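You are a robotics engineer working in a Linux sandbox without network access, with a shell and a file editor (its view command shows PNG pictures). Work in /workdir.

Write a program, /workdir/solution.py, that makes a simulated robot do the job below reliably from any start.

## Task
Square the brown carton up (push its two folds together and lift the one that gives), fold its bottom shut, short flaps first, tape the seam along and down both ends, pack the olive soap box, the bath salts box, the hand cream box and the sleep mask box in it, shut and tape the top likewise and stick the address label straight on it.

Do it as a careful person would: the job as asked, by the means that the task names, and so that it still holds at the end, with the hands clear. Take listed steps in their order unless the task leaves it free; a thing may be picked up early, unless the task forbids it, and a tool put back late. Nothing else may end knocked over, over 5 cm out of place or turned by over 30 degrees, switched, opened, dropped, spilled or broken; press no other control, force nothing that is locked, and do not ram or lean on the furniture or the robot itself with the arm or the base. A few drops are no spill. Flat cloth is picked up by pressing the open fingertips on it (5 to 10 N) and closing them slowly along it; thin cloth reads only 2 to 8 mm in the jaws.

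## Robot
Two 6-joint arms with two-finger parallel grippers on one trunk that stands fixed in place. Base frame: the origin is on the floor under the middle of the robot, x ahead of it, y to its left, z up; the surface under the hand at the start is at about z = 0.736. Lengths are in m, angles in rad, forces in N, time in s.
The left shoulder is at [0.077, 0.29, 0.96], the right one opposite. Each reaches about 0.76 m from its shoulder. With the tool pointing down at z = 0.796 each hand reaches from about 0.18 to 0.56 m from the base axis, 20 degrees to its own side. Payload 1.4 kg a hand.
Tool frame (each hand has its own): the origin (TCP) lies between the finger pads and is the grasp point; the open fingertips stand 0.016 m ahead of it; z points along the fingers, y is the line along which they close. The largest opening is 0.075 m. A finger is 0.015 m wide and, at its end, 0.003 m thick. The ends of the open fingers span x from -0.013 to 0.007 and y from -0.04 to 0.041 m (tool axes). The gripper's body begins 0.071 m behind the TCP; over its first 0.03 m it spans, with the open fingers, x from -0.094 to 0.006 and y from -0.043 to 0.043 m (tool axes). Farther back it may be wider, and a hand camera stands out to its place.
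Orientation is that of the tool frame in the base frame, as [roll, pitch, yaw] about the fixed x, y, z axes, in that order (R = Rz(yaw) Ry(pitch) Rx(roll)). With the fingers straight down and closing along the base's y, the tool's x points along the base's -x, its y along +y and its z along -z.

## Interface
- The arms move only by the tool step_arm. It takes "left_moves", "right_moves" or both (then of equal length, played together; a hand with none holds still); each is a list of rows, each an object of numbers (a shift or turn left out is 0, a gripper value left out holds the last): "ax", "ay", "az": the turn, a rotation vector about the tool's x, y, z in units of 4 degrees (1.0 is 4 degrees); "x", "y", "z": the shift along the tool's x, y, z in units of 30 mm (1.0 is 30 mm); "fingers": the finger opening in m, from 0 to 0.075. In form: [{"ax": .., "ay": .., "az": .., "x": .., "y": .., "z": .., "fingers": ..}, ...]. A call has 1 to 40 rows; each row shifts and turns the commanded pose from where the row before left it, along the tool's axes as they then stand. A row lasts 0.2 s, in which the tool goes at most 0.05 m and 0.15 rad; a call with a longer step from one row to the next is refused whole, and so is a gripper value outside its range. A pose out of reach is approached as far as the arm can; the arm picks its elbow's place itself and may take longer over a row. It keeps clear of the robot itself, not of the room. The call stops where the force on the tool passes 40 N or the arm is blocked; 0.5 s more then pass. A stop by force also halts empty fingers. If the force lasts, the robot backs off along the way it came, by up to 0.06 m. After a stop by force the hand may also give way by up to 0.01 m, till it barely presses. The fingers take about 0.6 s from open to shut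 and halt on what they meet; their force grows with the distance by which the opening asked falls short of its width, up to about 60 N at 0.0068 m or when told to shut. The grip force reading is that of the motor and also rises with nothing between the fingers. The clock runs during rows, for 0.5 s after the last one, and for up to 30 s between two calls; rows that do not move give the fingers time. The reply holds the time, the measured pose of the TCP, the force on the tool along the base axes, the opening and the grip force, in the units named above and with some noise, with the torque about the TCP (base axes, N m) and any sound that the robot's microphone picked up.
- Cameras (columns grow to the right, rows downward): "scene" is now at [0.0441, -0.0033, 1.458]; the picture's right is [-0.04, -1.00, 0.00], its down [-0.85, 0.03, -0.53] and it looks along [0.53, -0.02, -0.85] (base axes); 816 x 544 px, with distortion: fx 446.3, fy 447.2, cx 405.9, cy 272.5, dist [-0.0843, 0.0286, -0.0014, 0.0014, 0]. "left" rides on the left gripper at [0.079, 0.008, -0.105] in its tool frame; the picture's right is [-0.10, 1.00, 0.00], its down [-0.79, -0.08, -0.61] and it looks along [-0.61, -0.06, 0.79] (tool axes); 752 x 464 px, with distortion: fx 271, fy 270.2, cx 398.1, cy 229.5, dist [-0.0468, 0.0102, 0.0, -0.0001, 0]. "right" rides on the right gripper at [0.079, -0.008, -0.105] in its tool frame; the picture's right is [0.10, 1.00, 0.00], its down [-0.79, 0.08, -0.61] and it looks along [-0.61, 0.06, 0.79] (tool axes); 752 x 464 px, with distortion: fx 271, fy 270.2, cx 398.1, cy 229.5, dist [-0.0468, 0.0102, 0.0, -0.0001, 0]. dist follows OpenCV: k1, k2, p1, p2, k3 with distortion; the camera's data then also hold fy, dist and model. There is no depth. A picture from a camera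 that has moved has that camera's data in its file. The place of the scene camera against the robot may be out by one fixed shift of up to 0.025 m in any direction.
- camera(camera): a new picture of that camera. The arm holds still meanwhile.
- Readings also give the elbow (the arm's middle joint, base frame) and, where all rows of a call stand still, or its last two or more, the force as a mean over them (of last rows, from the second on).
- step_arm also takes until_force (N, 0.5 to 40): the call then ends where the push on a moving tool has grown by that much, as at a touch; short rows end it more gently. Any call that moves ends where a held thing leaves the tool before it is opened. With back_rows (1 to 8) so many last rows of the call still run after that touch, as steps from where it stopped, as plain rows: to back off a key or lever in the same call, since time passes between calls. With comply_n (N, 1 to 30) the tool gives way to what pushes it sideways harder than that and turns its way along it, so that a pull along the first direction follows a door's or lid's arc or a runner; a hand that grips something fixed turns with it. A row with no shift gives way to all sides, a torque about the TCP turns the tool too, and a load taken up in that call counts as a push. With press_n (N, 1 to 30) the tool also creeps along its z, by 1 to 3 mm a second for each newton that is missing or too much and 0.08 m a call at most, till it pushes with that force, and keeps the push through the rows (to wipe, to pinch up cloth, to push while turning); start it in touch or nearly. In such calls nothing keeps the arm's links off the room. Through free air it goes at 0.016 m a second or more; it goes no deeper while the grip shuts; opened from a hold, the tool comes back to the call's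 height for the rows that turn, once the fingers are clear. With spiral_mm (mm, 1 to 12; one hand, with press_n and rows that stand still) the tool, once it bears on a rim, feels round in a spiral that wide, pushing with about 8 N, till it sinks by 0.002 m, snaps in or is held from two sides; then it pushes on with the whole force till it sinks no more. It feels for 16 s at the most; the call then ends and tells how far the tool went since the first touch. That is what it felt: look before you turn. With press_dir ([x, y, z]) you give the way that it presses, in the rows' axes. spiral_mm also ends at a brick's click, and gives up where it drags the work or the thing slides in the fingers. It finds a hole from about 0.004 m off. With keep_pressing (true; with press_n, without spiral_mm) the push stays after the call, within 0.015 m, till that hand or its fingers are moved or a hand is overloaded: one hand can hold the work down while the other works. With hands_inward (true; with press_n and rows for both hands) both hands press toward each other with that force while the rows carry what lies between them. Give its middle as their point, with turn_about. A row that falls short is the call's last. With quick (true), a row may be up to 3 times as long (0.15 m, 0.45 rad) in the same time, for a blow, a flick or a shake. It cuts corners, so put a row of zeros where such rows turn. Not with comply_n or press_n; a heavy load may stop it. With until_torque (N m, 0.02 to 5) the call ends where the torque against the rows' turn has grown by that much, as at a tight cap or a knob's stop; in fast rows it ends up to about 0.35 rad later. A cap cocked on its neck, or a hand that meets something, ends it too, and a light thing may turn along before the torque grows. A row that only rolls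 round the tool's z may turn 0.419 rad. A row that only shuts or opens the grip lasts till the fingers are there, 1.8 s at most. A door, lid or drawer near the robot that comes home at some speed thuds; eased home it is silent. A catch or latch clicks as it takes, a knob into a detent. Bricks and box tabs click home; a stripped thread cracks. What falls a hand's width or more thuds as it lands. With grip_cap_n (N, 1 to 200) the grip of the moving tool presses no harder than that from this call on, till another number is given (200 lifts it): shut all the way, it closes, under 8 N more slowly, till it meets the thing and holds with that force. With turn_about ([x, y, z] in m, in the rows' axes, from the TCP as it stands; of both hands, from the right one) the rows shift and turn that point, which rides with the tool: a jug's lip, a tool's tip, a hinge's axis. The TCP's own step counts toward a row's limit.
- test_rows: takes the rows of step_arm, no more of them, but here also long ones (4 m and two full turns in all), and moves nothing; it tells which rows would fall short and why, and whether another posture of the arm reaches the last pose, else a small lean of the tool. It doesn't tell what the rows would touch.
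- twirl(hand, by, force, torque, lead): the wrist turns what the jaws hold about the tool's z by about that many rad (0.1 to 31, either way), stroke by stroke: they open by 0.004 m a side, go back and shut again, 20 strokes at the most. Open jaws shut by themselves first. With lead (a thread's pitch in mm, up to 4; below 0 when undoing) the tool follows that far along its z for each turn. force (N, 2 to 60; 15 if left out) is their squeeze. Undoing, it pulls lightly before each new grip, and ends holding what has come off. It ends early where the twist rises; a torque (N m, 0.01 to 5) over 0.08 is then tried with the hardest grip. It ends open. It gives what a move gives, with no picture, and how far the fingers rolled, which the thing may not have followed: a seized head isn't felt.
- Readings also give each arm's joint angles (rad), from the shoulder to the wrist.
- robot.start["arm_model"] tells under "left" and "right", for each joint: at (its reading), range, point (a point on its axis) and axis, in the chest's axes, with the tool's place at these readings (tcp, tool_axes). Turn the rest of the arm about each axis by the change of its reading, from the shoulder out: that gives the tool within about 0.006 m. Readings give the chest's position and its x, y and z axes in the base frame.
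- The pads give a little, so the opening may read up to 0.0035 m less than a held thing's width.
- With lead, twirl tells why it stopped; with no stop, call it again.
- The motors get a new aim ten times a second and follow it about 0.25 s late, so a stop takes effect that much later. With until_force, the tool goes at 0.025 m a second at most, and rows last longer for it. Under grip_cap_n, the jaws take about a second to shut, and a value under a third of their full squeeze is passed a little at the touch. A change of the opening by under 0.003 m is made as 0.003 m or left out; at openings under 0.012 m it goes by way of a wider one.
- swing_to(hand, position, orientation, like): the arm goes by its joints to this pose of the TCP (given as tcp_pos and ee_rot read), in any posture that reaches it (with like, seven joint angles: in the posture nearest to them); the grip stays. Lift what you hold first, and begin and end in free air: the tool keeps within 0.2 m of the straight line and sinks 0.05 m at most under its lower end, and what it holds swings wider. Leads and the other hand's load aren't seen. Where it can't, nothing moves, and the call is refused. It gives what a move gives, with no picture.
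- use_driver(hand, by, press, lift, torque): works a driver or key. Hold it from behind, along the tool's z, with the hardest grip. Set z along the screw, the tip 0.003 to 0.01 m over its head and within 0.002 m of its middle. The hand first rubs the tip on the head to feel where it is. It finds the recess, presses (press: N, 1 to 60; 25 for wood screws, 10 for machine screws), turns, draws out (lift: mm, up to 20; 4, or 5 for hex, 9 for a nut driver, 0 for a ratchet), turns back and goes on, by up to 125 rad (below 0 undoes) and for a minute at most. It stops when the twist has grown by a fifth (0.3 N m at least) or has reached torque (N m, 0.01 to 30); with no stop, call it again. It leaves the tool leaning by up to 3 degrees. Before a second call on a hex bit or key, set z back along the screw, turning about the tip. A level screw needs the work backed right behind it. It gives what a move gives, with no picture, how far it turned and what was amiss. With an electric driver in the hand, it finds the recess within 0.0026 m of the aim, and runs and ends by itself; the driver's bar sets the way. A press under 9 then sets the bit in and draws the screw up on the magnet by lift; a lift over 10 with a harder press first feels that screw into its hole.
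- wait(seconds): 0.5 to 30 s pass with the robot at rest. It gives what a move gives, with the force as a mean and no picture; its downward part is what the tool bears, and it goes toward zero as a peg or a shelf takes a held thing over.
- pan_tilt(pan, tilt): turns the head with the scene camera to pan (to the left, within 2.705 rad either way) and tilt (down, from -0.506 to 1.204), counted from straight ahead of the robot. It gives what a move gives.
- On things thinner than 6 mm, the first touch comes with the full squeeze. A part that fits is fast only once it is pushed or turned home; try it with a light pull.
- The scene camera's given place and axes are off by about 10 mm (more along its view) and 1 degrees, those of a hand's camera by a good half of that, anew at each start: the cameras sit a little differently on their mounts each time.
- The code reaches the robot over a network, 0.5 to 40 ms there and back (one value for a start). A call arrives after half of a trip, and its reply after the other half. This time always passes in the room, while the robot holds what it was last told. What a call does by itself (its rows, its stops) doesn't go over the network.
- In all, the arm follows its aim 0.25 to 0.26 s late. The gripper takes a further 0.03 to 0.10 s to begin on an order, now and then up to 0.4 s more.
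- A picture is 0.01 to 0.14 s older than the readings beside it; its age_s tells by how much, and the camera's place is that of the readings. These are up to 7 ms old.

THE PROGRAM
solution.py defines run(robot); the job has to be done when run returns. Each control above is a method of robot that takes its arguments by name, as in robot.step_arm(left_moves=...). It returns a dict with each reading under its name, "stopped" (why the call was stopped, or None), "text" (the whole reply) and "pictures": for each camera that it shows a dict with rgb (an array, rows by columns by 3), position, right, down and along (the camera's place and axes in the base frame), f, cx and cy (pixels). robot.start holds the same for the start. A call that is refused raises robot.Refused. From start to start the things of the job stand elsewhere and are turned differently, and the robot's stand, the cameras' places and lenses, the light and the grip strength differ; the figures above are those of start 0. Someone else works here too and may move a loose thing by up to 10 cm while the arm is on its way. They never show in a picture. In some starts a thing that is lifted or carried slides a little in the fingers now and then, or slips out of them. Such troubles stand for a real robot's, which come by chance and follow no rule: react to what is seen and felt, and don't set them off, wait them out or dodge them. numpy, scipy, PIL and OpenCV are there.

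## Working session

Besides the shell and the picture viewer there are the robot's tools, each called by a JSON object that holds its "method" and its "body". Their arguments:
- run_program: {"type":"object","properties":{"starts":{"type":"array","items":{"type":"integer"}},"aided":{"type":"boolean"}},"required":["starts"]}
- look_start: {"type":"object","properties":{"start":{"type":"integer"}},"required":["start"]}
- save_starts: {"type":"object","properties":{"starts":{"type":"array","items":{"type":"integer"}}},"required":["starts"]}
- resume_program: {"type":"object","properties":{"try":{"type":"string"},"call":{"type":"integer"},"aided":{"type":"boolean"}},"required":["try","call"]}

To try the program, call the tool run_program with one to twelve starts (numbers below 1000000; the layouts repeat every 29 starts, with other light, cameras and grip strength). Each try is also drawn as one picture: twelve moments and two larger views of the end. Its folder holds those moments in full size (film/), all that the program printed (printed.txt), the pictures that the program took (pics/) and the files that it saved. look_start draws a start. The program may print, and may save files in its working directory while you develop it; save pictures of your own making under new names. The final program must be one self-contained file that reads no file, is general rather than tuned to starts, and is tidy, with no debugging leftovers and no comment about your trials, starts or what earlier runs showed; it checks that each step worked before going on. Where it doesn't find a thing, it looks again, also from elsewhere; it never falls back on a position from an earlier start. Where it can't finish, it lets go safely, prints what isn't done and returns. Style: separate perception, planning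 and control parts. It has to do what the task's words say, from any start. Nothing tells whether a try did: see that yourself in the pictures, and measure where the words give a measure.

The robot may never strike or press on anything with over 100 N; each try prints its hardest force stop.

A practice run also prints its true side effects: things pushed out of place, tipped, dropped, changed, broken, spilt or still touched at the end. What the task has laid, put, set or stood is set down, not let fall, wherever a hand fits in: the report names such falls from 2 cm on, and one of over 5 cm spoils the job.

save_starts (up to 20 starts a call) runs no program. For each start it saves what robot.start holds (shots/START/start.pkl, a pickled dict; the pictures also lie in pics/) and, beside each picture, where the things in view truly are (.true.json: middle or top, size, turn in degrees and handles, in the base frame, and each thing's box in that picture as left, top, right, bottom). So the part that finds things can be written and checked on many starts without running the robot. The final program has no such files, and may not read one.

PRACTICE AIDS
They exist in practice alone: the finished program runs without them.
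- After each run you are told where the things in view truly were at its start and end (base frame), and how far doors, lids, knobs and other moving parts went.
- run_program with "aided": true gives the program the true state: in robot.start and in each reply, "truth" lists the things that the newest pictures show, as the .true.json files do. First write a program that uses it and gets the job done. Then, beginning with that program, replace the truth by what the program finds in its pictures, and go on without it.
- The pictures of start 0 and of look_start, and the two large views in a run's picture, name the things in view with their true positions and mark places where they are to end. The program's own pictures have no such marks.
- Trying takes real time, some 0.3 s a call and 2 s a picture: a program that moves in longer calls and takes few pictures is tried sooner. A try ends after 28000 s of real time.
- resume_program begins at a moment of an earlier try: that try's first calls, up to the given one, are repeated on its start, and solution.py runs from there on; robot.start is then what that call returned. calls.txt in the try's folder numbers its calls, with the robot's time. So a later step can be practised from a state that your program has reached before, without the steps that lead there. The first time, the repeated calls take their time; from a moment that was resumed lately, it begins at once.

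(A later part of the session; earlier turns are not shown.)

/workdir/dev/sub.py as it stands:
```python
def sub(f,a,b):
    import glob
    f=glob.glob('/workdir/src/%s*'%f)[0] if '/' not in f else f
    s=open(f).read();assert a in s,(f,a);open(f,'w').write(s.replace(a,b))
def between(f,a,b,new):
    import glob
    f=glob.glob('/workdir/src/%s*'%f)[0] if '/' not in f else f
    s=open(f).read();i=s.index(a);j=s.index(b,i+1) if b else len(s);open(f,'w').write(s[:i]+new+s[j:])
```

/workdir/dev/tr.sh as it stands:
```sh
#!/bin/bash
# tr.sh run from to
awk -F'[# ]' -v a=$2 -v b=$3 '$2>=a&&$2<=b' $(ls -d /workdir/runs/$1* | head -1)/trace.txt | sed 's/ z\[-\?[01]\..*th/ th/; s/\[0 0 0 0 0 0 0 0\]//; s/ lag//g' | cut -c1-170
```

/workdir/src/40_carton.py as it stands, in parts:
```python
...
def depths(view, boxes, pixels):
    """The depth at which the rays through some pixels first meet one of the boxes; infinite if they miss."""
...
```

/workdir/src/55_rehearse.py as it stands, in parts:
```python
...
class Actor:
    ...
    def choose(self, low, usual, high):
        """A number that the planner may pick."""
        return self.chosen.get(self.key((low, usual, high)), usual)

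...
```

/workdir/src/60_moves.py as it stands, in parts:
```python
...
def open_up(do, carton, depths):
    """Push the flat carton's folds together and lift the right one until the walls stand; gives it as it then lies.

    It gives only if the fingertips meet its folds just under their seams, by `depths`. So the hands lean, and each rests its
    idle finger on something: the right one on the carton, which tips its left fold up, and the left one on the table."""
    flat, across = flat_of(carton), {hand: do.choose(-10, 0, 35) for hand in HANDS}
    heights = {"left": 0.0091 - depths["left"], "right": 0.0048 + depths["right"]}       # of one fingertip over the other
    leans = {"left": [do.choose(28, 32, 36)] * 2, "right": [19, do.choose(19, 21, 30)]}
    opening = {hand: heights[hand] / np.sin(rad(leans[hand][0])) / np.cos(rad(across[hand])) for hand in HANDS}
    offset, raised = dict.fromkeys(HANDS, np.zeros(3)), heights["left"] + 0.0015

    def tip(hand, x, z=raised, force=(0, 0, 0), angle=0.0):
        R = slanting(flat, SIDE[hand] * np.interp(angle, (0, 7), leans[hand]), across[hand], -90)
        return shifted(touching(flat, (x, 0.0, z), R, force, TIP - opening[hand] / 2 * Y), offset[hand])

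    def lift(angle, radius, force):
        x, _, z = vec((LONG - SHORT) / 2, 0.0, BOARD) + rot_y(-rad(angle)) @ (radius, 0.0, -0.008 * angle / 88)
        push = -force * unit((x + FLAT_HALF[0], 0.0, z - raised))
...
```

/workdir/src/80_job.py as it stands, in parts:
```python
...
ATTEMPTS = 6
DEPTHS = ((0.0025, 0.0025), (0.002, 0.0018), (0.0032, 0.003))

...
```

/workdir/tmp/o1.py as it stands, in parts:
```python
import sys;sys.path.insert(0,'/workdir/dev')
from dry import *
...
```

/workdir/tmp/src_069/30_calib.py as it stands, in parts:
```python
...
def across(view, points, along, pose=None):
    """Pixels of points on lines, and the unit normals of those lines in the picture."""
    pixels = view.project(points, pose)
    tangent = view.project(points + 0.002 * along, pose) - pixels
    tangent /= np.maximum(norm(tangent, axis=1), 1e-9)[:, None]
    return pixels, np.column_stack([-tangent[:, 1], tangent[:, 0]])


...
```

{"method": "run_program", "body": {"starts": [3,14,18,26,12], "aided": true}}

```text
start 3: the program ran to its end; ended at 249 s after 161 calls; force stops 0; side effects: none; picture: runs/082_start3/film.png
truly, at the start (base frame, m): olive soap box middle [0.38, 0.002, 0.749], turned 7.0 degrees; brown carton inside top [0.358, -0.271, 0.819], turned -98.0 degrees; bath salts box middle [0.526, 0.123, 0.754], turned 6.0 degrees; hand cream box middle [0.365, -0.089, 0.749], turned 144.0 degrees; sleep mask box middle [0.411, 0.133, 0.748], turned 153.0 degrees; address label middle [0.631, -0.038, 0.81], turned -83.0 degrees; brown carton left bottom flap middle [0.32, -0.235, 0.744], turned to 0.0 degrees (shut 90.0, open 0.0); brown carton front bottom flap middle [0.312, -0.264, 0.737], turned to 0.0 degrees (shut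 90.0, open 0.0); brown carton left wall middle [0.407, -0.247, 0.744], turned to 2.0 degrees (shut 90.0, open 0.0); twine spool middle [0.481, 0.225, 0.777], turned -96.0 degrees; brown carton left top flap middle [0.493, -0.259, 0.744], turned to 0.0 degrees (shut 90.0, open 0.0); brown carton back bottom flap middle [0.29, -0.423, 0.747], turned to 0.0 degrees (shut 90.0, open 0.0); brown carton front top flap middle [0.493, -0.289, 0.737], turned to 0.0 degrees (shut 90.0, open 0.0); brown carton back wall middle [0.381, -0.435, 0.747], turned to 178.0 degrees (shut 90.0, open 0.0); brown carton back top flap middle [0.471, -0.448, 0.747], turned to 0.0 degrees (shut 90.0, open 0.0); toilet roll middle [0.699, 0.19, 0.784], turned 84.0 degrees
truly, at the end (base frame, m): brown carton middle [0.426, -0.187, 0.737], turned -101.0 degrees; olive soap box middle [0.38, 0.002, 0.749], turned 7.0 degrees; brown carton inside top [0.382, -0.179, 0.819], turned -101.0 degrees; bath salts box middle [0.526, 0.123, 0.754], turned 6.0 degrees; hand cream box middle [0.366, -0.048, 0.749], turned 171.0 degrees; sleep mask box middle [0.411, 0.133, 0.748], turned 153.0 degrees; address label middle [0.631, -0.038, 0.81], turned -83.0 degrees; red tape gun middle [0.433, -0.627, 0.764], turned 5.0 degrees; brown carton back wall middle [0.396, -0.344, 0.747], turned to 178.0 degrees (shut 90.0, open 0.0); brown carton back bottom flap middle [0.306, -0.327, 0.747], turned to -0.0 degrees (shut 90.0, open 0.0); brown carton right top flap middle [0.476, -0.39, 0.74], turned to 0.0 degrees (shut 90.0, open 0.0); brown carton back top flap middle [0.486, -0.361, 0.747], turned to 0.0 degrees (shut 90.0, open 0.0)
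truly, parts that move: brown carton left bottom flap turns from 90 (shut) to 0 (open) degrees: 0 at the start, 0 to 0 on the way, -0 at the end; brown carton front bottom flap turns from 90 (shut) to 0 (open) degrees: 0 at the start, 0 to 0 on the way, 0 at the end; brown carton left wall turns from 90 (shut) to 0 (open) degrees: 2 at the start, 2 to 18.7 on the way, 2 at the end; brown carton left top flap turns from 90 (shut) to 0 (open) degrees: 0 at the start, 0 to 0 on the way, 0 at the end; brown carton back bottom flap turns from 90 (shut) to 0 (open) degrees: 0 at the start, 0 to 0 on the way, -0 at the end; brown carton front top flap turns from 90 (shut) to 0 (open) degrees: 0 at the start, 0 to 0 on the way, 0 at the end; brown carton back wall turns from 90 (shut) to 0 (open) degrees: 178 at the start, 161.3 to 178 on the way, 178 at the end; brown carton back top flap turns from 90 (shut) to 0 (open) degrees: 0 at the start, 0 to 0 on the way, 0 at the end

start 14: the program ran to its end; ended at 249 s after 159 calls; force stops 0; side effects: none; picture: runs/082_start14/film.png
truly, at the start (base frame, m): brown carton middle [0.415, -0.135, 0.743], turned -92.0 degrees; olive soap box middle [0.365, 0.076, 0.757], turned 79.0 degrees; brown carton inside top [0.371, -0.133, 0.824], turned -92.0 degrees; bath salts box middle [0.437, 0.221, 0.763], turned 77.0 degrees; hand cream box middle [0.474, 0.082, 0.757], turned 60.0 degrees; sleep mask box middle [0.337, 0.208, 0.755], turned 159.0 degrees; address label middle [0.608, 0.067, 0.816], turned -90.0 degrees; brown carton left bottom flap middle [0.329, -0.101, 0.749], turned to 0.0 degrees (shut 90.0, open 0.0); brown carton front bottom flap middle [0.324, -0.131, 0.743], turned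 to 0.0 degrees (shut 90.0, open 0.0); brown carton left wall middle [0.416, -0.104, 0.749], turned to 2.0 degrees (shut 90.0, open 0.0); brown carton back bottom flap middle [0.318, -0.291, 0.752], turned to 0.0 degrees (shut 90.0, open 0.0); brown carton back wall middle [0.409, -0.294, 0.752], turned to 178.0 degrees (shut 90.0, open 0.0); brown carton left top flap middle [0.504, -0.108, 0.749], turned to 0.0 degrees (shut 90.0, open 0.0); twine spool middle [0.407, 0.32, 0.786], turned -87.0 degrees; brown carton front top flap middle [0.507, -0.138, 0.743], turned to 0.0 degrees (shut 90.0, open 0.0); brown carton back top flap middle [0.5, -0.298, 0.752], turned to 0.0 degrees (shut 90.0, open 0.0)
truly, at the end (base frame, m): brown carton middle [0.411, 0.048, 0.743], turned -93.0 degrees; olive soap box middle [0.359, 0.201, 0.757], turned 92.0 degrees; brown carton inside top [0.366, 0.05, 0.824], turned -93.0 degrees; bath salts box middle [0.436, 0.222, 0.763], turned 77.0 degrees; hand cream box middle [0.493, 0.198, 0.757], turned 48.0 degrees; sleep mask box middle [0.33, 0.267, 0.755], turned -177.0 degrees; address label middle [0.608, 0.067, 0.816], turned -90.0 degrees; red tape gun middle [0.476, -0.514, 0.77], turned 8.0 degrees; note pad middle [0.462, -0.748, 0.747], turned -95.0 degrees
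truly, parts that move: brown carton left bottom flap turns from 90 (shut) to 0 (open) degrees: 0 at the start, 0 to 0.2 on the way, 0.2 at the end; brown carton front bottom flap turns from 90 (shut) to 0 (open) degrees: 0 at the start, 0 to 0.3 on the way, 0.2 at the end; brown carton left wall turns from 90 (shut) to 0 (open) degrees: 2 at the start, 2 to 19.1 on the way, 2.1 at the end; brown carton back bottom flap turns from 90 (shut) to 0 (open) degrees: 0 at the start, 0 to 0.1 on the way, 0.1 at the end; brown carton back wall turns from 90 (shut) to 0 (open) degrees: 178 at the start, 160.9 to 178 on the way, 177.9 at the end; brown carton left top flap turns from 90 (shut) to 0 (open) degrees: 0 at the start, 0 to 0.2 on the way, 0.2 at the end; brown carton front top flap turns from 90 (shut) to 0 (open) degrees: 0 at the start, 0 to 0.1 on the way, 0.1 at the end; brown carton back top flap turns from 90 (shut) to 0 (open) degrees: 0 at the start, 0 to 0.1 on the way, 0.1 at the end
Trouble 1.5 3 the left hand has slipped or is caught
Trouble 2.5 3.5 the left hand has slipped or is caught

start 18: the program ran to its end; ended at 358 s after 215 calls; force stops 0; side effects: none; picture: runs/082_start18/film.png
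truly, at the start (base frame, m): olive soap box middle [0.419, 0.042, 0.763], turned -90.0 degrees; brown carton inside top [0.478, -0.157, 0.831], turned -93.0 degrees; bath salts box middle [0.406, 0.131, 0.769], turned 37.0 degrees; hand cream box middle [0.534, 0.005, 0.763], turned 176.0 degrees; sleep mask box middle [0.633, 0.167, 0.761], turned 4.0 degrees; address label middle [0.649, 0.043, 0.822], turned -93.0 degrees; brown carton left bottom flap middle [0.437, -0.125, 0.756], turned to 0.0 degrees (shut 90.0, open 0.0); brown carton front bottom flap middle [0.432, -0.154, 0.749], turned to 0.0 degrees (shut 90.0, open 0.0); brown carton back bottom flap middle [0.422, -0.314, 0.758], turned to 0.0 degrees (shut 90.0, open 0.0); brown carton left wall middle [0.524, -0.13, 0.756], turned to 2.0 degrees (shut 90.0, open 0.0); brown carton right bottom flap middle [0.425, -0.344, 0.752], turned to -0.0 degrees (shut 90.0, open 0.0); twine spool middle [0.529, 0.301, 0.793], turned -93.0 degrees; brown carton back wall middle [0.514, -0.319, 0.758], turned to 178.0 degrees (shut 90.0, open 0.0); brown carton left top flap middle [0.612, -0.135, 0.756], turned to 0.0 degrees (shut 90.0, open 0.0); brown carton front top flap middle [0.614, -0.165, 0.749], turned to 0.0 degrees (shut 90.0, open 0.0); brown carton back top flap middle [0.605, -0.324, 0.758], turned to 0.0 degrees (shut 90.0, open 0.0)
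truly, at the end (base frame, m): brown carton middle [0.495, -0.143, 0.749], turned -87.0 degrees; olive soap box middle [0.406, 0.251, 0.763], turned 125.0 degrees; brown carton inside top [0.451, -0.145, 0.831], turned -87.0 degrees; bath salts box middle [0.419, 0.157, 0.769], turned 41.0 degrees; hand cream box middle [0.494, 0.193, 0.763], turned 85.0 degrees; sleep mask box middle [0.633, 0.167, 0.761], turned 4.0 degrees; address label middle [0.649, 0.043, 0.822], turned -93.0 degrees; red tape gun middle [0.404, -0.612, 0.776], turned 35.0 degrees; brown carton back bottom flap middle [0.413, -0.307, 0.758], turned to 0.0 degrees (shut 90.0, open 0.0); brown carton right wall middle [0.505, -0.333, 0.752], turned to 2.0 degrees (shut 90.0, open 0.0); brown carton back wall middle [0.504, -0.302, 0.758], turned to 178.0 degrees (shut 90.0, open 0.0); note pad middle [0.458, -0.767, 0.753], turned -101.0 degrees; brown carton right top flap middle [0.593, -0.328, 0.752], turned to 0.0 degrees (shut 90.0, open 0.0); brown carton back top flap middle [0.595, -0.298, 0.758], turned to 0.0 degrees (shut 90.0, open 0.0)
truly, parts that move: brown carton left bottom flap turns from 90 (shut) to 0 (open) degrees: 0 at the start, 0 to 0 on the way, 0 at the end; brown carton front bottom flap turns from 90 (shut) to 0 (open) degrees: 0 at the start, 0 to 0 on the way, 0 at the end; brown carton back bottom flap turns from 90 (shut) to 0 (open) degrees: 0 at the start, 0 to 0 on the way, 0 at the end; brown carton left wall turns from 90 (shut) to 0 (open) degrees: 2 at the start, 2 to 13 on the way, 2 at the end; brown carton right bottom flap turns from 90 (shut) to 0 (open) degrees: -0 at the start, -0 to -0 on the way, 0 at the end; brown carton back wall turns from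 90 (shut) to 0 (open) degrees: 178 at the start, 167 to 178 on the way, 178 at the end; brown carton left top flap turns from 90 (shut) to 0 (open) degrees: 0 at the start, 0 to 0 on the way, 0 at the end; brown carton front top flap turns from 90 (shut) to 0 (open) degrees: 0 at the start, 0 to 0 on the way, 0 at the end
Trouble 2.5 2.5 an arm was stopped: stopped in row 1 (left hand): the held thing left the tool; the commanded pose is now the meas
Trouble 3.5 3 the left hand has slipped or is caught
Trouble 3.5 2 the left hand has slipped or is caught
Trouble 2.5 3.5 the left hand has slipped or is caught

start 26: the program ran to its end; ended at 237 s after 147 calls; force stops 0; side effects: none; picture: runs/082_start26/film.png
truly, at the start (base frame, m): brown carton middle [0.463, -0.106, 0.735], turned -90.0 degrees; olive soap box middle [0.316, 0.056, 0.748], turned -87.0 degrees; brown carton inside top [0.419, -0.106, 0.817], turned -90.0 degrees; bath salts box middle [0.342, 0.287, 0.753], turned 131.0 degrees; hand cream box middle [0.391, 0.167, 0.748], turned -179.0 degrees; sleep mask box middle [0.483, 0.236, 0.746], turned 81.0 degrees; address label middle [0.589, 0.086, 0.808], turned -99.0 degrees; brown carton left bottom flap middle [0.376, -0.076, 0.742], turned to 0.0 degrees (shut 90.0, open 0.0); twine spool middle [0.429, 0.353, 0.777], turned -88.0 degrees; brown carton front bottom flap middle [0.372, -0.106, 0.735], turned to 0.0 degrees (shut 90.0, open 0.0); brown carton left wall middle [0.463, -0.076, 0.742], turned to 2.0 degrees (shut 90.0, open 0.0); label feeder middle [0.614, 0.082, 0.771], turned -99.0 degrees; brown carton back bottom flap middle [0.372, -0.266, 0.745], turned to 0.0 degrees (shut 90.0,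 open 0.0); brown carton back wall middle [0.464, -0.266, 0.745], turned to 178.0 degrees (shut 90.0, open 0.0); brown carton left top flap middle [0.551, -0.076, 0.742], turned to 0.0 degrees (shut 90.0, open 0.0); toilet roll middle [0.649, 0.351, 0.782], turned 92.0 degrees
truly, at the end (base frame, m): brown carton middle [0.451, -0.071, 0.735], turned -94.0 degrees; olive soap box middle [0.311, 0.086, 0.748], turned -77.0 degrees; brown carton inside top [0.406, -0.068, 0.817], turned -94.0 degrees; bath salts box middle [0.342, 0.287, 0.753], turned 131.0 degrees; hand cream box middle [0.391, 0.167, 0.748], turned -179.0 degrees; sleep mask box middle [0.483, 0.236, 0.746], turned 81.0 degrees; address label middle [0.589, 0.087, 0.808], turned -100.0 degrees; red tape gun middle [0.574, -0.517, 0.762], turned -12.0 degrees; note pad middle [0.456, -0.717, 0.739], turned -96.0 degrees; brown carton right wall middle [0.437, -0.261, 0.738], turned to 2.0 degrees (shut 90.0, open 0.0); brown carton back bottom flap middle [0.348, -0.224, 0.745], turned to -0.5 degrees (shut 90.0, open 0.0); brown carton back wall middle [0.439, -0.231, 0.745], turned to 178.0 degrees (shut 90.0, open 0.0); brown carton right top flap middle [0.524, -0.267, 0.738], turned to -0.0 degrees (shut 90.0, open 0.0)
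truly, parts that move: brown carton left bottom flap turns from 90 (shut) to 0 (open) degrees: 0 at the start, -1.1 to 0 on the way, -1 at the end; brown carton front bottom flap turns from 90 (shut) to 0 (open) degrees: 0 at the start, 0 to 1.3 on the way, 0.7 at the end; brown carton left wall turns from 90 (shut) to 0 (open) degrees: 2 at the start, 2 to 13.5 on the way, 2 at the end; brown carton back bottom flap turns from 90 (shut) to 0 (open) degrees: 0 at the start, -0.6 to 0 on the way, -0.5 at the end; brown carton back wall turns from 90 (shut) to 0 (open) degrees: 178 at the start, 166.5 to 178 on the way, 178 at the end; brown carton left top flap turns from 90 (shut) to 0 (open) degrees: 0 at the start, -1.3 to 0 on the way, -1 at the end; brown carton front top flap turns from 90 (shut) to 0 (open) degrees: 0 at the start, 0 to 1.1 on the way, 0.2 at the end; brown carton back top flap turns from 90 (shut) to 0 (open) degrees: 0 at the start, 0 to 0.1 on the way, 0.1 at the end
Trouble 0.5 3.5 the left hand has slipped or is caught

start 12: the program ran to its end; ended at 290 s after 178 calls; force stops 0; side effects: none; picture: runs/082_start12/film.png
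truly, at the start (base frame, m): brown carton middle [0.518, -0.205, 0.743], turned -80.0 degrees; olive soap box middle [0.456, 0.074, 0.755], turned -109.0 degrees; brown carton inside top [0.474, -0.213, 0.825], turned -80.0 degrees; bath salts box middle [0.54, 0.114, 0.76], turned -69.0 degrees; hand cream box middle [0.59, -0.002, 0.755], turned 124.0 degrees; sleep mask box middle [0.748, 0.125, 0.754], turned 137.0 degrees; address label middle [0.729, -0.009, 0.816], turned -117.0 degrees; brown carton left bottom flap middle [0.427, -0.191, 0.75], turned to 0.0 degrees (shut 90.0, open 0.0); brown carton front bottom flap middle [0.428, -0.221, 0.743], turned to 0.0 degrees (shut 90.0, open 0.0); brown carton left wall middle [0.513, -0.175, 0.75], turned to 2.0 degrees (shut 90.0, open 0.0); brown carton back bottom flap middle [0.457, -0.379, 0.752], turned to 0.0 degrees (shut 90.0, open 0.0); brown carton left top flap middle [0.599, -0.16, 0.75], turned to 0.0 degrees (shut 90.0, open 0.0); brown carton front top flap middle [0.608, -0.189, 0.743], turned to 0.0 degrees (shut 90.0, open 0.0); twine spool middle [0.573, 0.273, 0.786], turned -94.0 degrees; brown carton back wall middle [0.547, -0.362, 0.752], turned to 178.0 degrees (shut 90.0, open 0.0)
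truly, at the end (base frame, m): brown carton middle [0.521, -0.172, 0.743], turned -84.0 degrees; olive soap box middle [0.456, 0.074, 0.755], turned -109.0 degrees; brown carton inside top [0.476, -0.177, 0.825], turned -84.0 degrees; bath salts box middle [0.54, 0.114, 0.76], turned -69.0 degrees; hand cream box middle [0.59, -0.002, 0.755], turned 124.0 degrees; sleep mask box middle [0.748, 0.125, 0.754], turned 137.0 degrees; address label middle [0.729, -0.009, 0.816], turned -117.0 degrees; red tape gun middle [0.434, -0.641, 0.77], turned 31.0 degrees; brown carton right bottom flap middle [0.454, -0.37, 0.746], turned to 0.2 degrees (shut 90.0, open 0.0); brown carton back bottom flap middle [0.447, -0.34, 0.753], turned to 0.0 degrees (shut 90.0, open 0.0); brown carton right wall middle [0.541, -0.361, 0.746], turned to 2.0 degrees (shut 90.0, open 0.0); brown carton back wall middle [0.537, -0.331, 0.753], turned to 178.0 degrees (shut 90.0, open 0.0); note pad middle [0.487, -0.794, 0.747], turned -102.0 degrees
truly, parts that move: brown carton left bottom flap turns from 90 (shut) to 0 (open) degrees: 0 at the start, 0 to 0.1 on the way, 0.1 at the end; brown carton front bottom flap turns from 90 (shut) to 0 (open) degrees: 0 at the start, 0 to 0.3 on the way, 0.3 at the end; brown carton left wall turns from 90 (shut) to 0 (open) degrees: 2 at the start, 2 to 19.7 on the way, 2 at the end; brown carton back bottom flap turns from 90 (shut) to 0 (open) degrees: 0 at the start, 0 to 0 on the way, 0 at the end; brown carton left top flap turns from 90 (shut) to 0 (open) degrees: 0 at the start, 0 to 0.1 on the way, 0.1 at the end; brown carton front top flap turns from 90 (shut) to 0 (open) degrees: 0 at the start, 0 to 0 on the way, -0 at the end; brown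 carton back wall turns from 90 (shut) to 0 (open) degrees: 178 at the start, 160.3 to 178 on the way, 178 at the end; brown carton back top flap turns from 90 (shut) to 0 (open) degrees: 0 at the start, 0 to 0 on the way, 0 at the end
Trouble 2.5 2.5 the left hand has slipped or is caught
Trouble 3.5 3 the left hand has slipped or is caught
```

```bash
cd /workdir && python3 tmp/o1.py 082 | sed 's/082_start//'; grep -B1 -h "Trouble" runs/082*/log.txt | grep -v Trouble | cut -c1-120
```

```text
12 20 R [-1.1 -1.7  6.  13.5] L [-5.2 -2.9 -3.  18.7] lean 16 acr -32 Lacr 0 --
12 61 R [-1.4 -1.5  1.4 13.1] L [-4.3 -3.3 -3.5 17.6] lean 16 acr -32 Lacr 0 --
12 87 R [-0.9 -1.4  0.   0.6  0.2] L [-3.1 -1.4 -0.8 -1.4 -1.2] lean 18 acr -20 Lacr -2 OK
12 113 R [ 0.  -0.5  1.1  1.3  1.3] L [-5.2 -3.6 -3.9 -3.6 -3.1] lean 19 acr -18 Lacr -4 OK
12 140 R [-0.6 -2.4 -1.1 -0.4 -0.6] L [-0.8 -1.2 -1.2 -0.8 -0.7] lean 18 acr -16 Lacr -7 OK
12 167 R [-1.2 -2.1 -0.2 -0.7 -0.9] L [-2.7 -1.2 -0.5 -0.6 -0. ] lean 18 acr -15 Lacr -8 OK
14 20 R [-3.5 -2.8 -0.4  1.4 -0.1] L [-2.1  1.3 11.  10.2 11.7] lean 18 acr -17 Lacr -24 OK
14 46 R [-4.3 -3.4 -2.6 -2.9 -3.1] L [-2.7 -0.8 -0.5 -0.3 10. ] lean 19 acr -8 Lacr -33 --
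14 71 R [-5.1 -4.9 -3.8 -4.3 47.6] L [ 1.  12.1 15.4 16.1 63.9] lean 20 acr 0 Lacr -35 --
14 96 R [-3.9 -4.1 -2.7 -3.1 -3.7] L [-2.7 -2.4 -3.1 -2.8 -2.3] lean 20 acr 0 Lacr -13 OK
14 122 R [-4.9 -4.6 -3.8 -3.7 -4.3] L [ 1.2 -1.3 -1.1 -1.7 -0.9] lean 19 acr 0 Lacr 3 OK
14 148 R [-5.5 -5.1 -3.2 -2.  47.1] L [-1.9  8.2 15.8 16.5 46. ] lean 19 acr -0 Lacr -16 --
18 89 R [-1.1 -1.6  2.4 12.8] L [-1.4 -0.2 -0.1 17.5] lean 16 acr -34 Lacr -35 --
18 131 R [-1.3 -1.7 -0.5 -0.7 -1.5] L [ 0.8  2.8 12.7 12.9 13.3] lean 16 acr -34 Lacr -34 OK
18 156 R [-0.4 -1.1  1.7 12.1] L [-2.1 -1.  -0.2 20.6] lean 17 acr -33 Lacr -35 --
18 181 R [-1.2 -1.6 -0.2  0.2 -0.5] L [ 2.2  3.5 13.7 14.1 14.6] lean 16 acr -34 Lacr -35 OK
18 205 R [-1.3 -1.5  1.9 12.3] L [ 0.3  1.5  1.8 20.5] lean 16 acr -33 Lacr -35 --
26 20 R [-4.3 -4.1 -3.9 -3.7 -4.2] L [ 0.4  2.  11.4 11.  12.5] lean 20 acr 0 Lacr -29 --
26 43 R [-4.2 -4.1 -3.3 -3.4 -3.5] L [-1.1  0.5  2.   8.4 12. ] lean 19 acr 0 Lacr -29 --
26 68 R [-4.2 -3.7 -2.9 -3.1 -2. ] L [ 1.4  3.5  8.6 12.6 13.7] lean 18 acr 0 Lacr -29 --
26 92 R [-3.4 -3.  -2.1 -2.4 -2.1] L [-1.8  0.6  1.7 10.  11.4] lean 19 acr 0 Lacr -29 OK
26 136 R [-5.1 -5.  -4.2 -4.1 -4.3] L [ 1.9  2.6 11.5 11.5 12.7] lean 19 acr 0 Lacr -29 --
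3 20 R [-1.7 -1.5 -1.4 -1.4 -1.3] L [-4.6 -3.4 -4.1 -3.9 -2.8] lean 19 acr -17 Lacr 0 OK
3 45 R [-2.3 -1.7 -1.8 -2.1 -1.5] L [-4.8 -4.8 -2.7 -2.8 -3.2] lean 18 acr -19 Lacr -0 OK
3 72 R [-2.1 -1.4 -2.2 -1.6 -1.6] L [-4.3 -3.4 -3.3 -3.3 -2.6] lean 18 acr -19 Lacr -0 OK
3 97 R [-1.6 -0.8 -1.6 -1.  -0.4] L [-6.9 -6.3 -5.5 -5.5 -4.4] lean 18 acr -19 Lacr -0 OK
3 123 R [-4.5 -3.7 -4.  -3.7 -4. ] L [-2.5 -2.9 -2.3 -2.  -2. ] lean 20 acr -4 Lacr -0 OK
3 150 R [-4.8 -4.5 -4.3 -4.5 -4.6] L [-5.5 -3.8 -3.1 -3.2 -2.7] lean 19 acr -1 Lacr -4 OK
> #5 open_up (0.53 -0.27 -80) 
--
> #46 open_up (0.54 -0.28 -81) 
--
> #56 open_up (0.40 -0.17 -93) 
--
> #132 open_up (0.40 -0.09 -93) 
--
  #17 stopped in row 1 (left hand): the held thing left the tool; the commanded pose is now the measured one
--
> #72 open_up (0.52 -0.23 -93) 
--
> #141 open_up (0.51 -0.23 -90) 
--
> #191 open_up (0.50 -0.21 -88) 
--
> #102 open_up (0.45 -0.14 -94) 
```

```bash
cd /workdir
cat > tmp/e.py <<'E'
import sys;sys.path.insert(0,'/workdir/dev')
from sub import *
sub('60','''{hand: do.choose(-10, 0, 35) for hand in HANDS}
    heights = {"left": 0.0091 - depths["left"], "right": 0.0048 + depths["right"]}       # of one fingertip over the other''','''{"left": do.choose(-8, 0, 28), "right": do.choose(-8, 0, 18)}
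    heights = {"left": 0.0091 - depths["left"] - 0.008 * rad(abs(across["left"])), "right": 0.0048 + depths["right"]}     # tip over tip''')
sub('60','''heights["left"] + 0.0015''','''0.0106 - depths["left"]''')
sub('80','''((0.0025, 0.0025), (0.002, 0.0018), (0.0032, 0.003))''','''((0.0022, 0.0028), (0.0015, 0.002), (0.003, 0.0035))''')
E
python3 tmp/e.py; (python3 dev/dry.py "range(29)" 1 1 > tmp/dry1.txt 2>&1 &); for s in 0 2 27; do echo "--- $s"; grep -v "open_up\|stayed" runs/081_start$s/log.txt | cut -c1-150 | head -14; done; dev/tr.sh 081_start0 221 312 | grep -v "rest:\|gun\|find box"
```

```text
--- 0
== step 1 at call 54 t 98 cpu 14
> #150 move_box (0.33 0.30 62) 
> #169 move_box (0.43 0.14 22) 
> #220 stand_up (0.37 -0.14 -90) 
== step 2 at call 260 t 378 cpu 49
> #260 move_gun (0.45 -0.56 36) 
> #277 shift_open (0.41 -0.12 -86) 
Trouble with shutting and taping the bottom: the left hand has slipped or is caught.
> #312 shift_open (0.39 -0.14 -89) 
Trouble with shutting and taping the bottom: the left hand has slipped or is caught.
> #347 shift_open (0.40 -0.17 -106) -91 carry:452 r.J4, -89 carry:449 r.J4
Trouble with shutting and taping the bottom: the arms have no room for it.
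> #368 shift_open (0.41 -0.14 -101) -91 carry:452 r.J4, -89 carry:449 r.J4
Trouble with shutting and taping the bottom: the arms have no room for it.
--- 2
== step 1 at call 54 t 100 cpu 14
> #152 move_box (0.39 0.32 -85) 
> #206 stand_up (0.47 -0.12 -90) 
  #216 stopped in row 2 (left hand): the held thing left the tool; the commanded pose is now the measured one
Trouble with squaring the carton up: an arm was stopped: stopped in row 2 (left hand): the held thing left the tool; the commanded pose is now the mea
> #242 stand_up (0.47 -0.13 -90) 
#256 hanging d[-10 -13 -22] r[-5 8 5] th54 up[2 0 0 -24] lo[0 0 0 0] ERR d[2 -4 -9] r[1 -1 1] th-0 up[2 0 0 -3] lo[-1 -1 0 1] ag0.77
== step 2 at call 280 t 374 cpu 56
> #280 move_gun (0.46 -0.59 39) -4 take_gun:340 r.reach, -2 take_gun:343 r.reach
Trouble with shutting and taping the bottom: the arms have no room for it.
> #319 move_gun (0.46 -0.59 39) -6 take_gun:340 r.reach, -4 take_gun:343 r.reach
Trouble with shutting and taping the bottom: the arms have no room for it.
> #358 move_gun (0.46 -0.59 41) -4 take_gun:340 r.reach, -2 take_gun:343 r.reach
#363 gun d[8 12 0] r[0 0 1] ERR d[4 12 0] r[0 0 0]
--- 27
== step 1 at call 54 t 103 cpu 14
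> #54 move_box (0.30 0.29 128) 
> #72 shift_flat (0.43 -0.23 -86) 
> #145 move_box (0.30 0.13 -11) 
> #201 stand_up (0.38 -0.14 -91) 
  #209 stopped in row 2 (left hand): the held thing left the tool; the commanded pose is now the measured one
Trouble with squaring the carton up: an arm was stopped: stopped in row 2 (left hand): the held thing left the tool; the commanded pose is now the mea
  #223 stopped in row 6 (left hand): the held thing left the tool; the commanded pose is now the measured one
#224 find carton d[-58 159 7] r[9 7 21] th60 up[1 0 2 -4] lo[1 1 0 0] FAILED ag0.08
Trouble with squaring the carton up: an arm was stopped: stopped in row 6 (left hand): the held thing left the tool; the commanded pose is now the mea
> #246 stand_up (0.38 -0.14 -91) 
== step 2 at call 283 t 446 cpu 63
> #283 move_gun (0.46 -0.58 39) 
> #298 shift_open (0.39 -0.12 -87) 
#221 lift_and_shear:143 l[0 1 -2] P[0 0 1] w50.0 C[426 -207 776] y-106 th27 
#222 lift_and_shear:143 l[1 0 0] P[-1 0 1] w50.0 C[426 -207 776] y-106 th27 
#225 carton d[0 1 1] r[0 0 0] th27 up[2 3 -1 1] lo[0 0 0 0] ERR d[0 0 1] r[0 0 0] th0 up[2 3 -1 1] lo[0 0 0 0] ag0.95
#226 lift_and_shear:147 l[1 -1 1] P[-1 1 2] w50.0 C[426 -207 776] y-107 th27 
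#227 lift_and_shear:147 l[0 -2 1] P[-1 1 1] w50.0 C[426 -207 776] y-107 th27 
#228 lift_and_shear:147 l[-1 3 -3] P[-2 1 2] w50.0 C[426 -207 776] y-107 th27 
#229 lift_and_shear:148 l[2 5 -2] P[-2 0 1] w28.6 C[428 -209 771] y-106 th23 [0 0 0 -6 0 0 0 0]
#230 lift_and_shear:150 l[6 3 5] P[-2 0 0] w3.8 C[425 -217 779] y-104 th21 [0 0 0 -37 2 0 0 0]
#231 lift_and_shear:151 l[6 3 4] P[-2 0 0] w3.8 C[425 -217 779] y-104 th21 [0 0 0 -37 2 0 0 0]
#232 lift_and_shear:161 l[-4 4 -9] P[-1 0 2] w3.4 C[474 29 963] y-81 th58 [0 0 0 -18 1 0 0 0]
#233 lift_and_shear:161 l[0 0 4] P[0 0 1] w3.4 C[479 23 978] y-80 th60 [0 0 0 -18 1 0 0 0]
#234 lift_and_shear:161 l[1 -1 -2] P[-1 0 2] w3.4 C[479 24 970] y-81 th60 [0 0 0 -18 1 0 0 0]
#237 hanging d[0 -14 -13] r[-6 3 0] th59 up[2 0 0 -19] lo[0 0 0 0] ERR d[0 -2 -4] r[0 0 0] th-1 up[2 0 0 -2] lo[-1 0 0 0] ag0.82
#238 lift_and_shear:166 r[0 -1 -2] P[-3 -1 1] w60.1 C[479 24 970] y-81 th60 [0 0 0 -18 1 0 0 0]
#239 lift_and_shear:166 r[-2 -1 -4] P[-2 -1 1] w60.1 C[479 24 970] y-81 th60 [0 0 0 -18 1 0 0 0]
#240 lift_and_shear:166 r[2 0 3] P[-2 -1 1] w60.1 C[479 24 970] y-81 th60 [0 0 0 -18 1 0 0 0]
#241 lift_and_shear:167 r[2 -1 3] P[-2 -1 1] w60.1 C[479 24 969] y-81 th60 [0 0 0 -18 0 1 0 0]
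#242 lift_and_shear:167 r[1 -1 0] P[-2 -1 1] w60.1 C[479 24 969] y-81 th60 [0 0 0 -18 0 1 0 0]
#243 lift_and_shear:168 r[0 0 -1] P[-2 -1 1] w2.5 C[479 24 969] y-81 th60 [0 0 0 -18 0 1 0 0]
#244 lift_and_shear:172 l[3 0 1] P[-1 0 1] w3.4 r[0 -6 -2] P[-3 0 2] w2.5 C[463 -4 1007] y-93 th71 [0 -2 0 2 0 1 0 0]
#245 lift_and_shear:172 l[0 0 0] P[1 0 1] w3.4 r[2 -3 2] P[-3 0 2] w2.5 C[464 -1 1010] y-92 th98 [0 -1 0 2 0 1 0 0]
#246 lift_and_shear:172 l[-2 -1 -1] P[1 0 0] w3.4 r[3 -2 4] P[-3 0 1] w2.5 C[463 1 1011] y-91 th131 [0 -1 0 2 0 1 0 0]
#247 lift_and_shear:172 l[2 0 2] P[0 0 1] w3.4 r[0 -5 -3] P[-3 0 2] w2.5 C[462 -2 1007] y-94 th85 [0 -1 0 2 0 1 0 0]
#248 stand_up:185 l[1 0 2] P[0 0 0] w43.3 C[455 -7 986] y-91 th75 [0 -5 -2 -5 0 1 0 0]
#249 stand_up:186 l[3 -2 5] P[0 0 0] w43.3 C[426 -20 955] y-74 th52 [0 -3 -1 -5 0 1 0 0]
#250 stand_up:188 l[2 1 -1] P[-1 0 0] w0.0 C[426 -20 955] y-74 th52 [0 -3 -1 -5 0 1 0 0]
#251 stand_up:190 r[3 -3 0] P[-1 1 2] w2.5 C[339 -141 905] y-72 th64 [0 -5 -1 -5 0 1 0 0]
#252 stand_up:190 r[-2 -1 0] P[0 1 2] w2.5 C[335 -138 906] y-73 th64 [0 -5 -1 -5 0 1 0 0]
#253 stand_up:190 r[0 0 0] P[-1 1 2] w2.5 C[336 -136 907] y-73 th64 [0 -5 -1 -5 0 1 0 0]
#254 stand_up:191 r[-1 4 -2] P[-1 0 1] w2.5 C[337 -136 869] y-74 th66 [0 -5 -1 -5 0 1 0 0]
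#255 stand_up:192 r[-1 4 -1] P[0 0 1] w32.5 C[335 -137 868] y-74 th66 [0 -1 -1 -5 0 1 0 0]
#256 stand_up:193 r[0 4 -2] P[0 0 3] w32.5 C[335 -137 868] y-74 th66 [0 -1 -1 -5 0 1 0 0]
#260 find carton d[1 -36 -1] r[0 0 16] th66 up[2 -1 -1 -3] lo[0 0 0 0] ERR d[-1 -1 -2] r[0 0 0] th0 up[2 0 0 2] lo[0 -1 0 0] ag0.88
#278 carry:446 l[2 3 -1] P[1 -3 -2] w0.0 C[335 -137 868] y-74 th66 [0 0 -1 -5 1 0 0 0]
#279 carry:446 r[1 0 -3] P[-1 -1 1] w0.0 C[335 -137 868] y-74 th66 [0 -1 -1 -5 0 1 0 0]
#280 carry:446 l[0 0 0] P[1 -3 -2] w0.0 r[-1 1 -1] P[0 -1 0] w0.0 C[335 -137 868] y-74 th66 [0 -1 -1 -5 0 1 0 0]
#281 carry:446 r[2 0 0] P[-1 -1 1] w0.0 C[335 -137 868] y-74 th66 [0 -1 -1 -5 0 1 0 0]
#284 carton d[0 0 3] r[0 0 0] th66 up[2 -1 0 -3] lo[0 0 0 0] ERR d[-1 -1 1] r[0 0 0] th0 up[1 0 1 2] lo[-1 -1 0 0] ag0.90
#285 carry:448 l[0 1 -2] P[0 0 0] w0.0 r[2 -2 -1] P[0 0 1] w0.0 C[337 -137 868] y-73 th66 [0 -1 -1 -5 1 1 0 0]
#286 carry:449 l[15 -37 50] P[-1 2 2] w0.0 r[-21 30 19] P[-1 0 1] w0.0 C[382 -147 868] y-41 th59 [0 -1 -1 -5 1 1 0 0]
#287 perform:153 l[1 1 -1] P[0 0 0] w0.0 r[0 0 0] P[0 0 0] w0.0 C[382 -147 868] y-41 th59 [0 -1 -1 -5 1 1 0 0]
#288 back_off:681 l[1 2 0] P[1 -3 -1] w0.0 C[382 -147 868] y-41 th59 [0 -1 -1 -5 1 1 0 0]
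#289 back_off:681 r[1 -1 -3] P[0 0 0] w0.0 C[382 -147 868] y-41 th59 [0 -1 -1 -5 1 1 0 0]
#294 find carton d[22 42 0] r[0 0 34] th59 up[2 -2 0 -4] lo[0 0 0 0] ERR d[-2 -1 -2] r[-1 0 0] th0 up[1 -1 1 2] lo[-1 -1 0 0] ag0.93
#312 find label d[-1 0 0] r[0 0 0] ERR d[0 0 -1] r[0 0 0]
```

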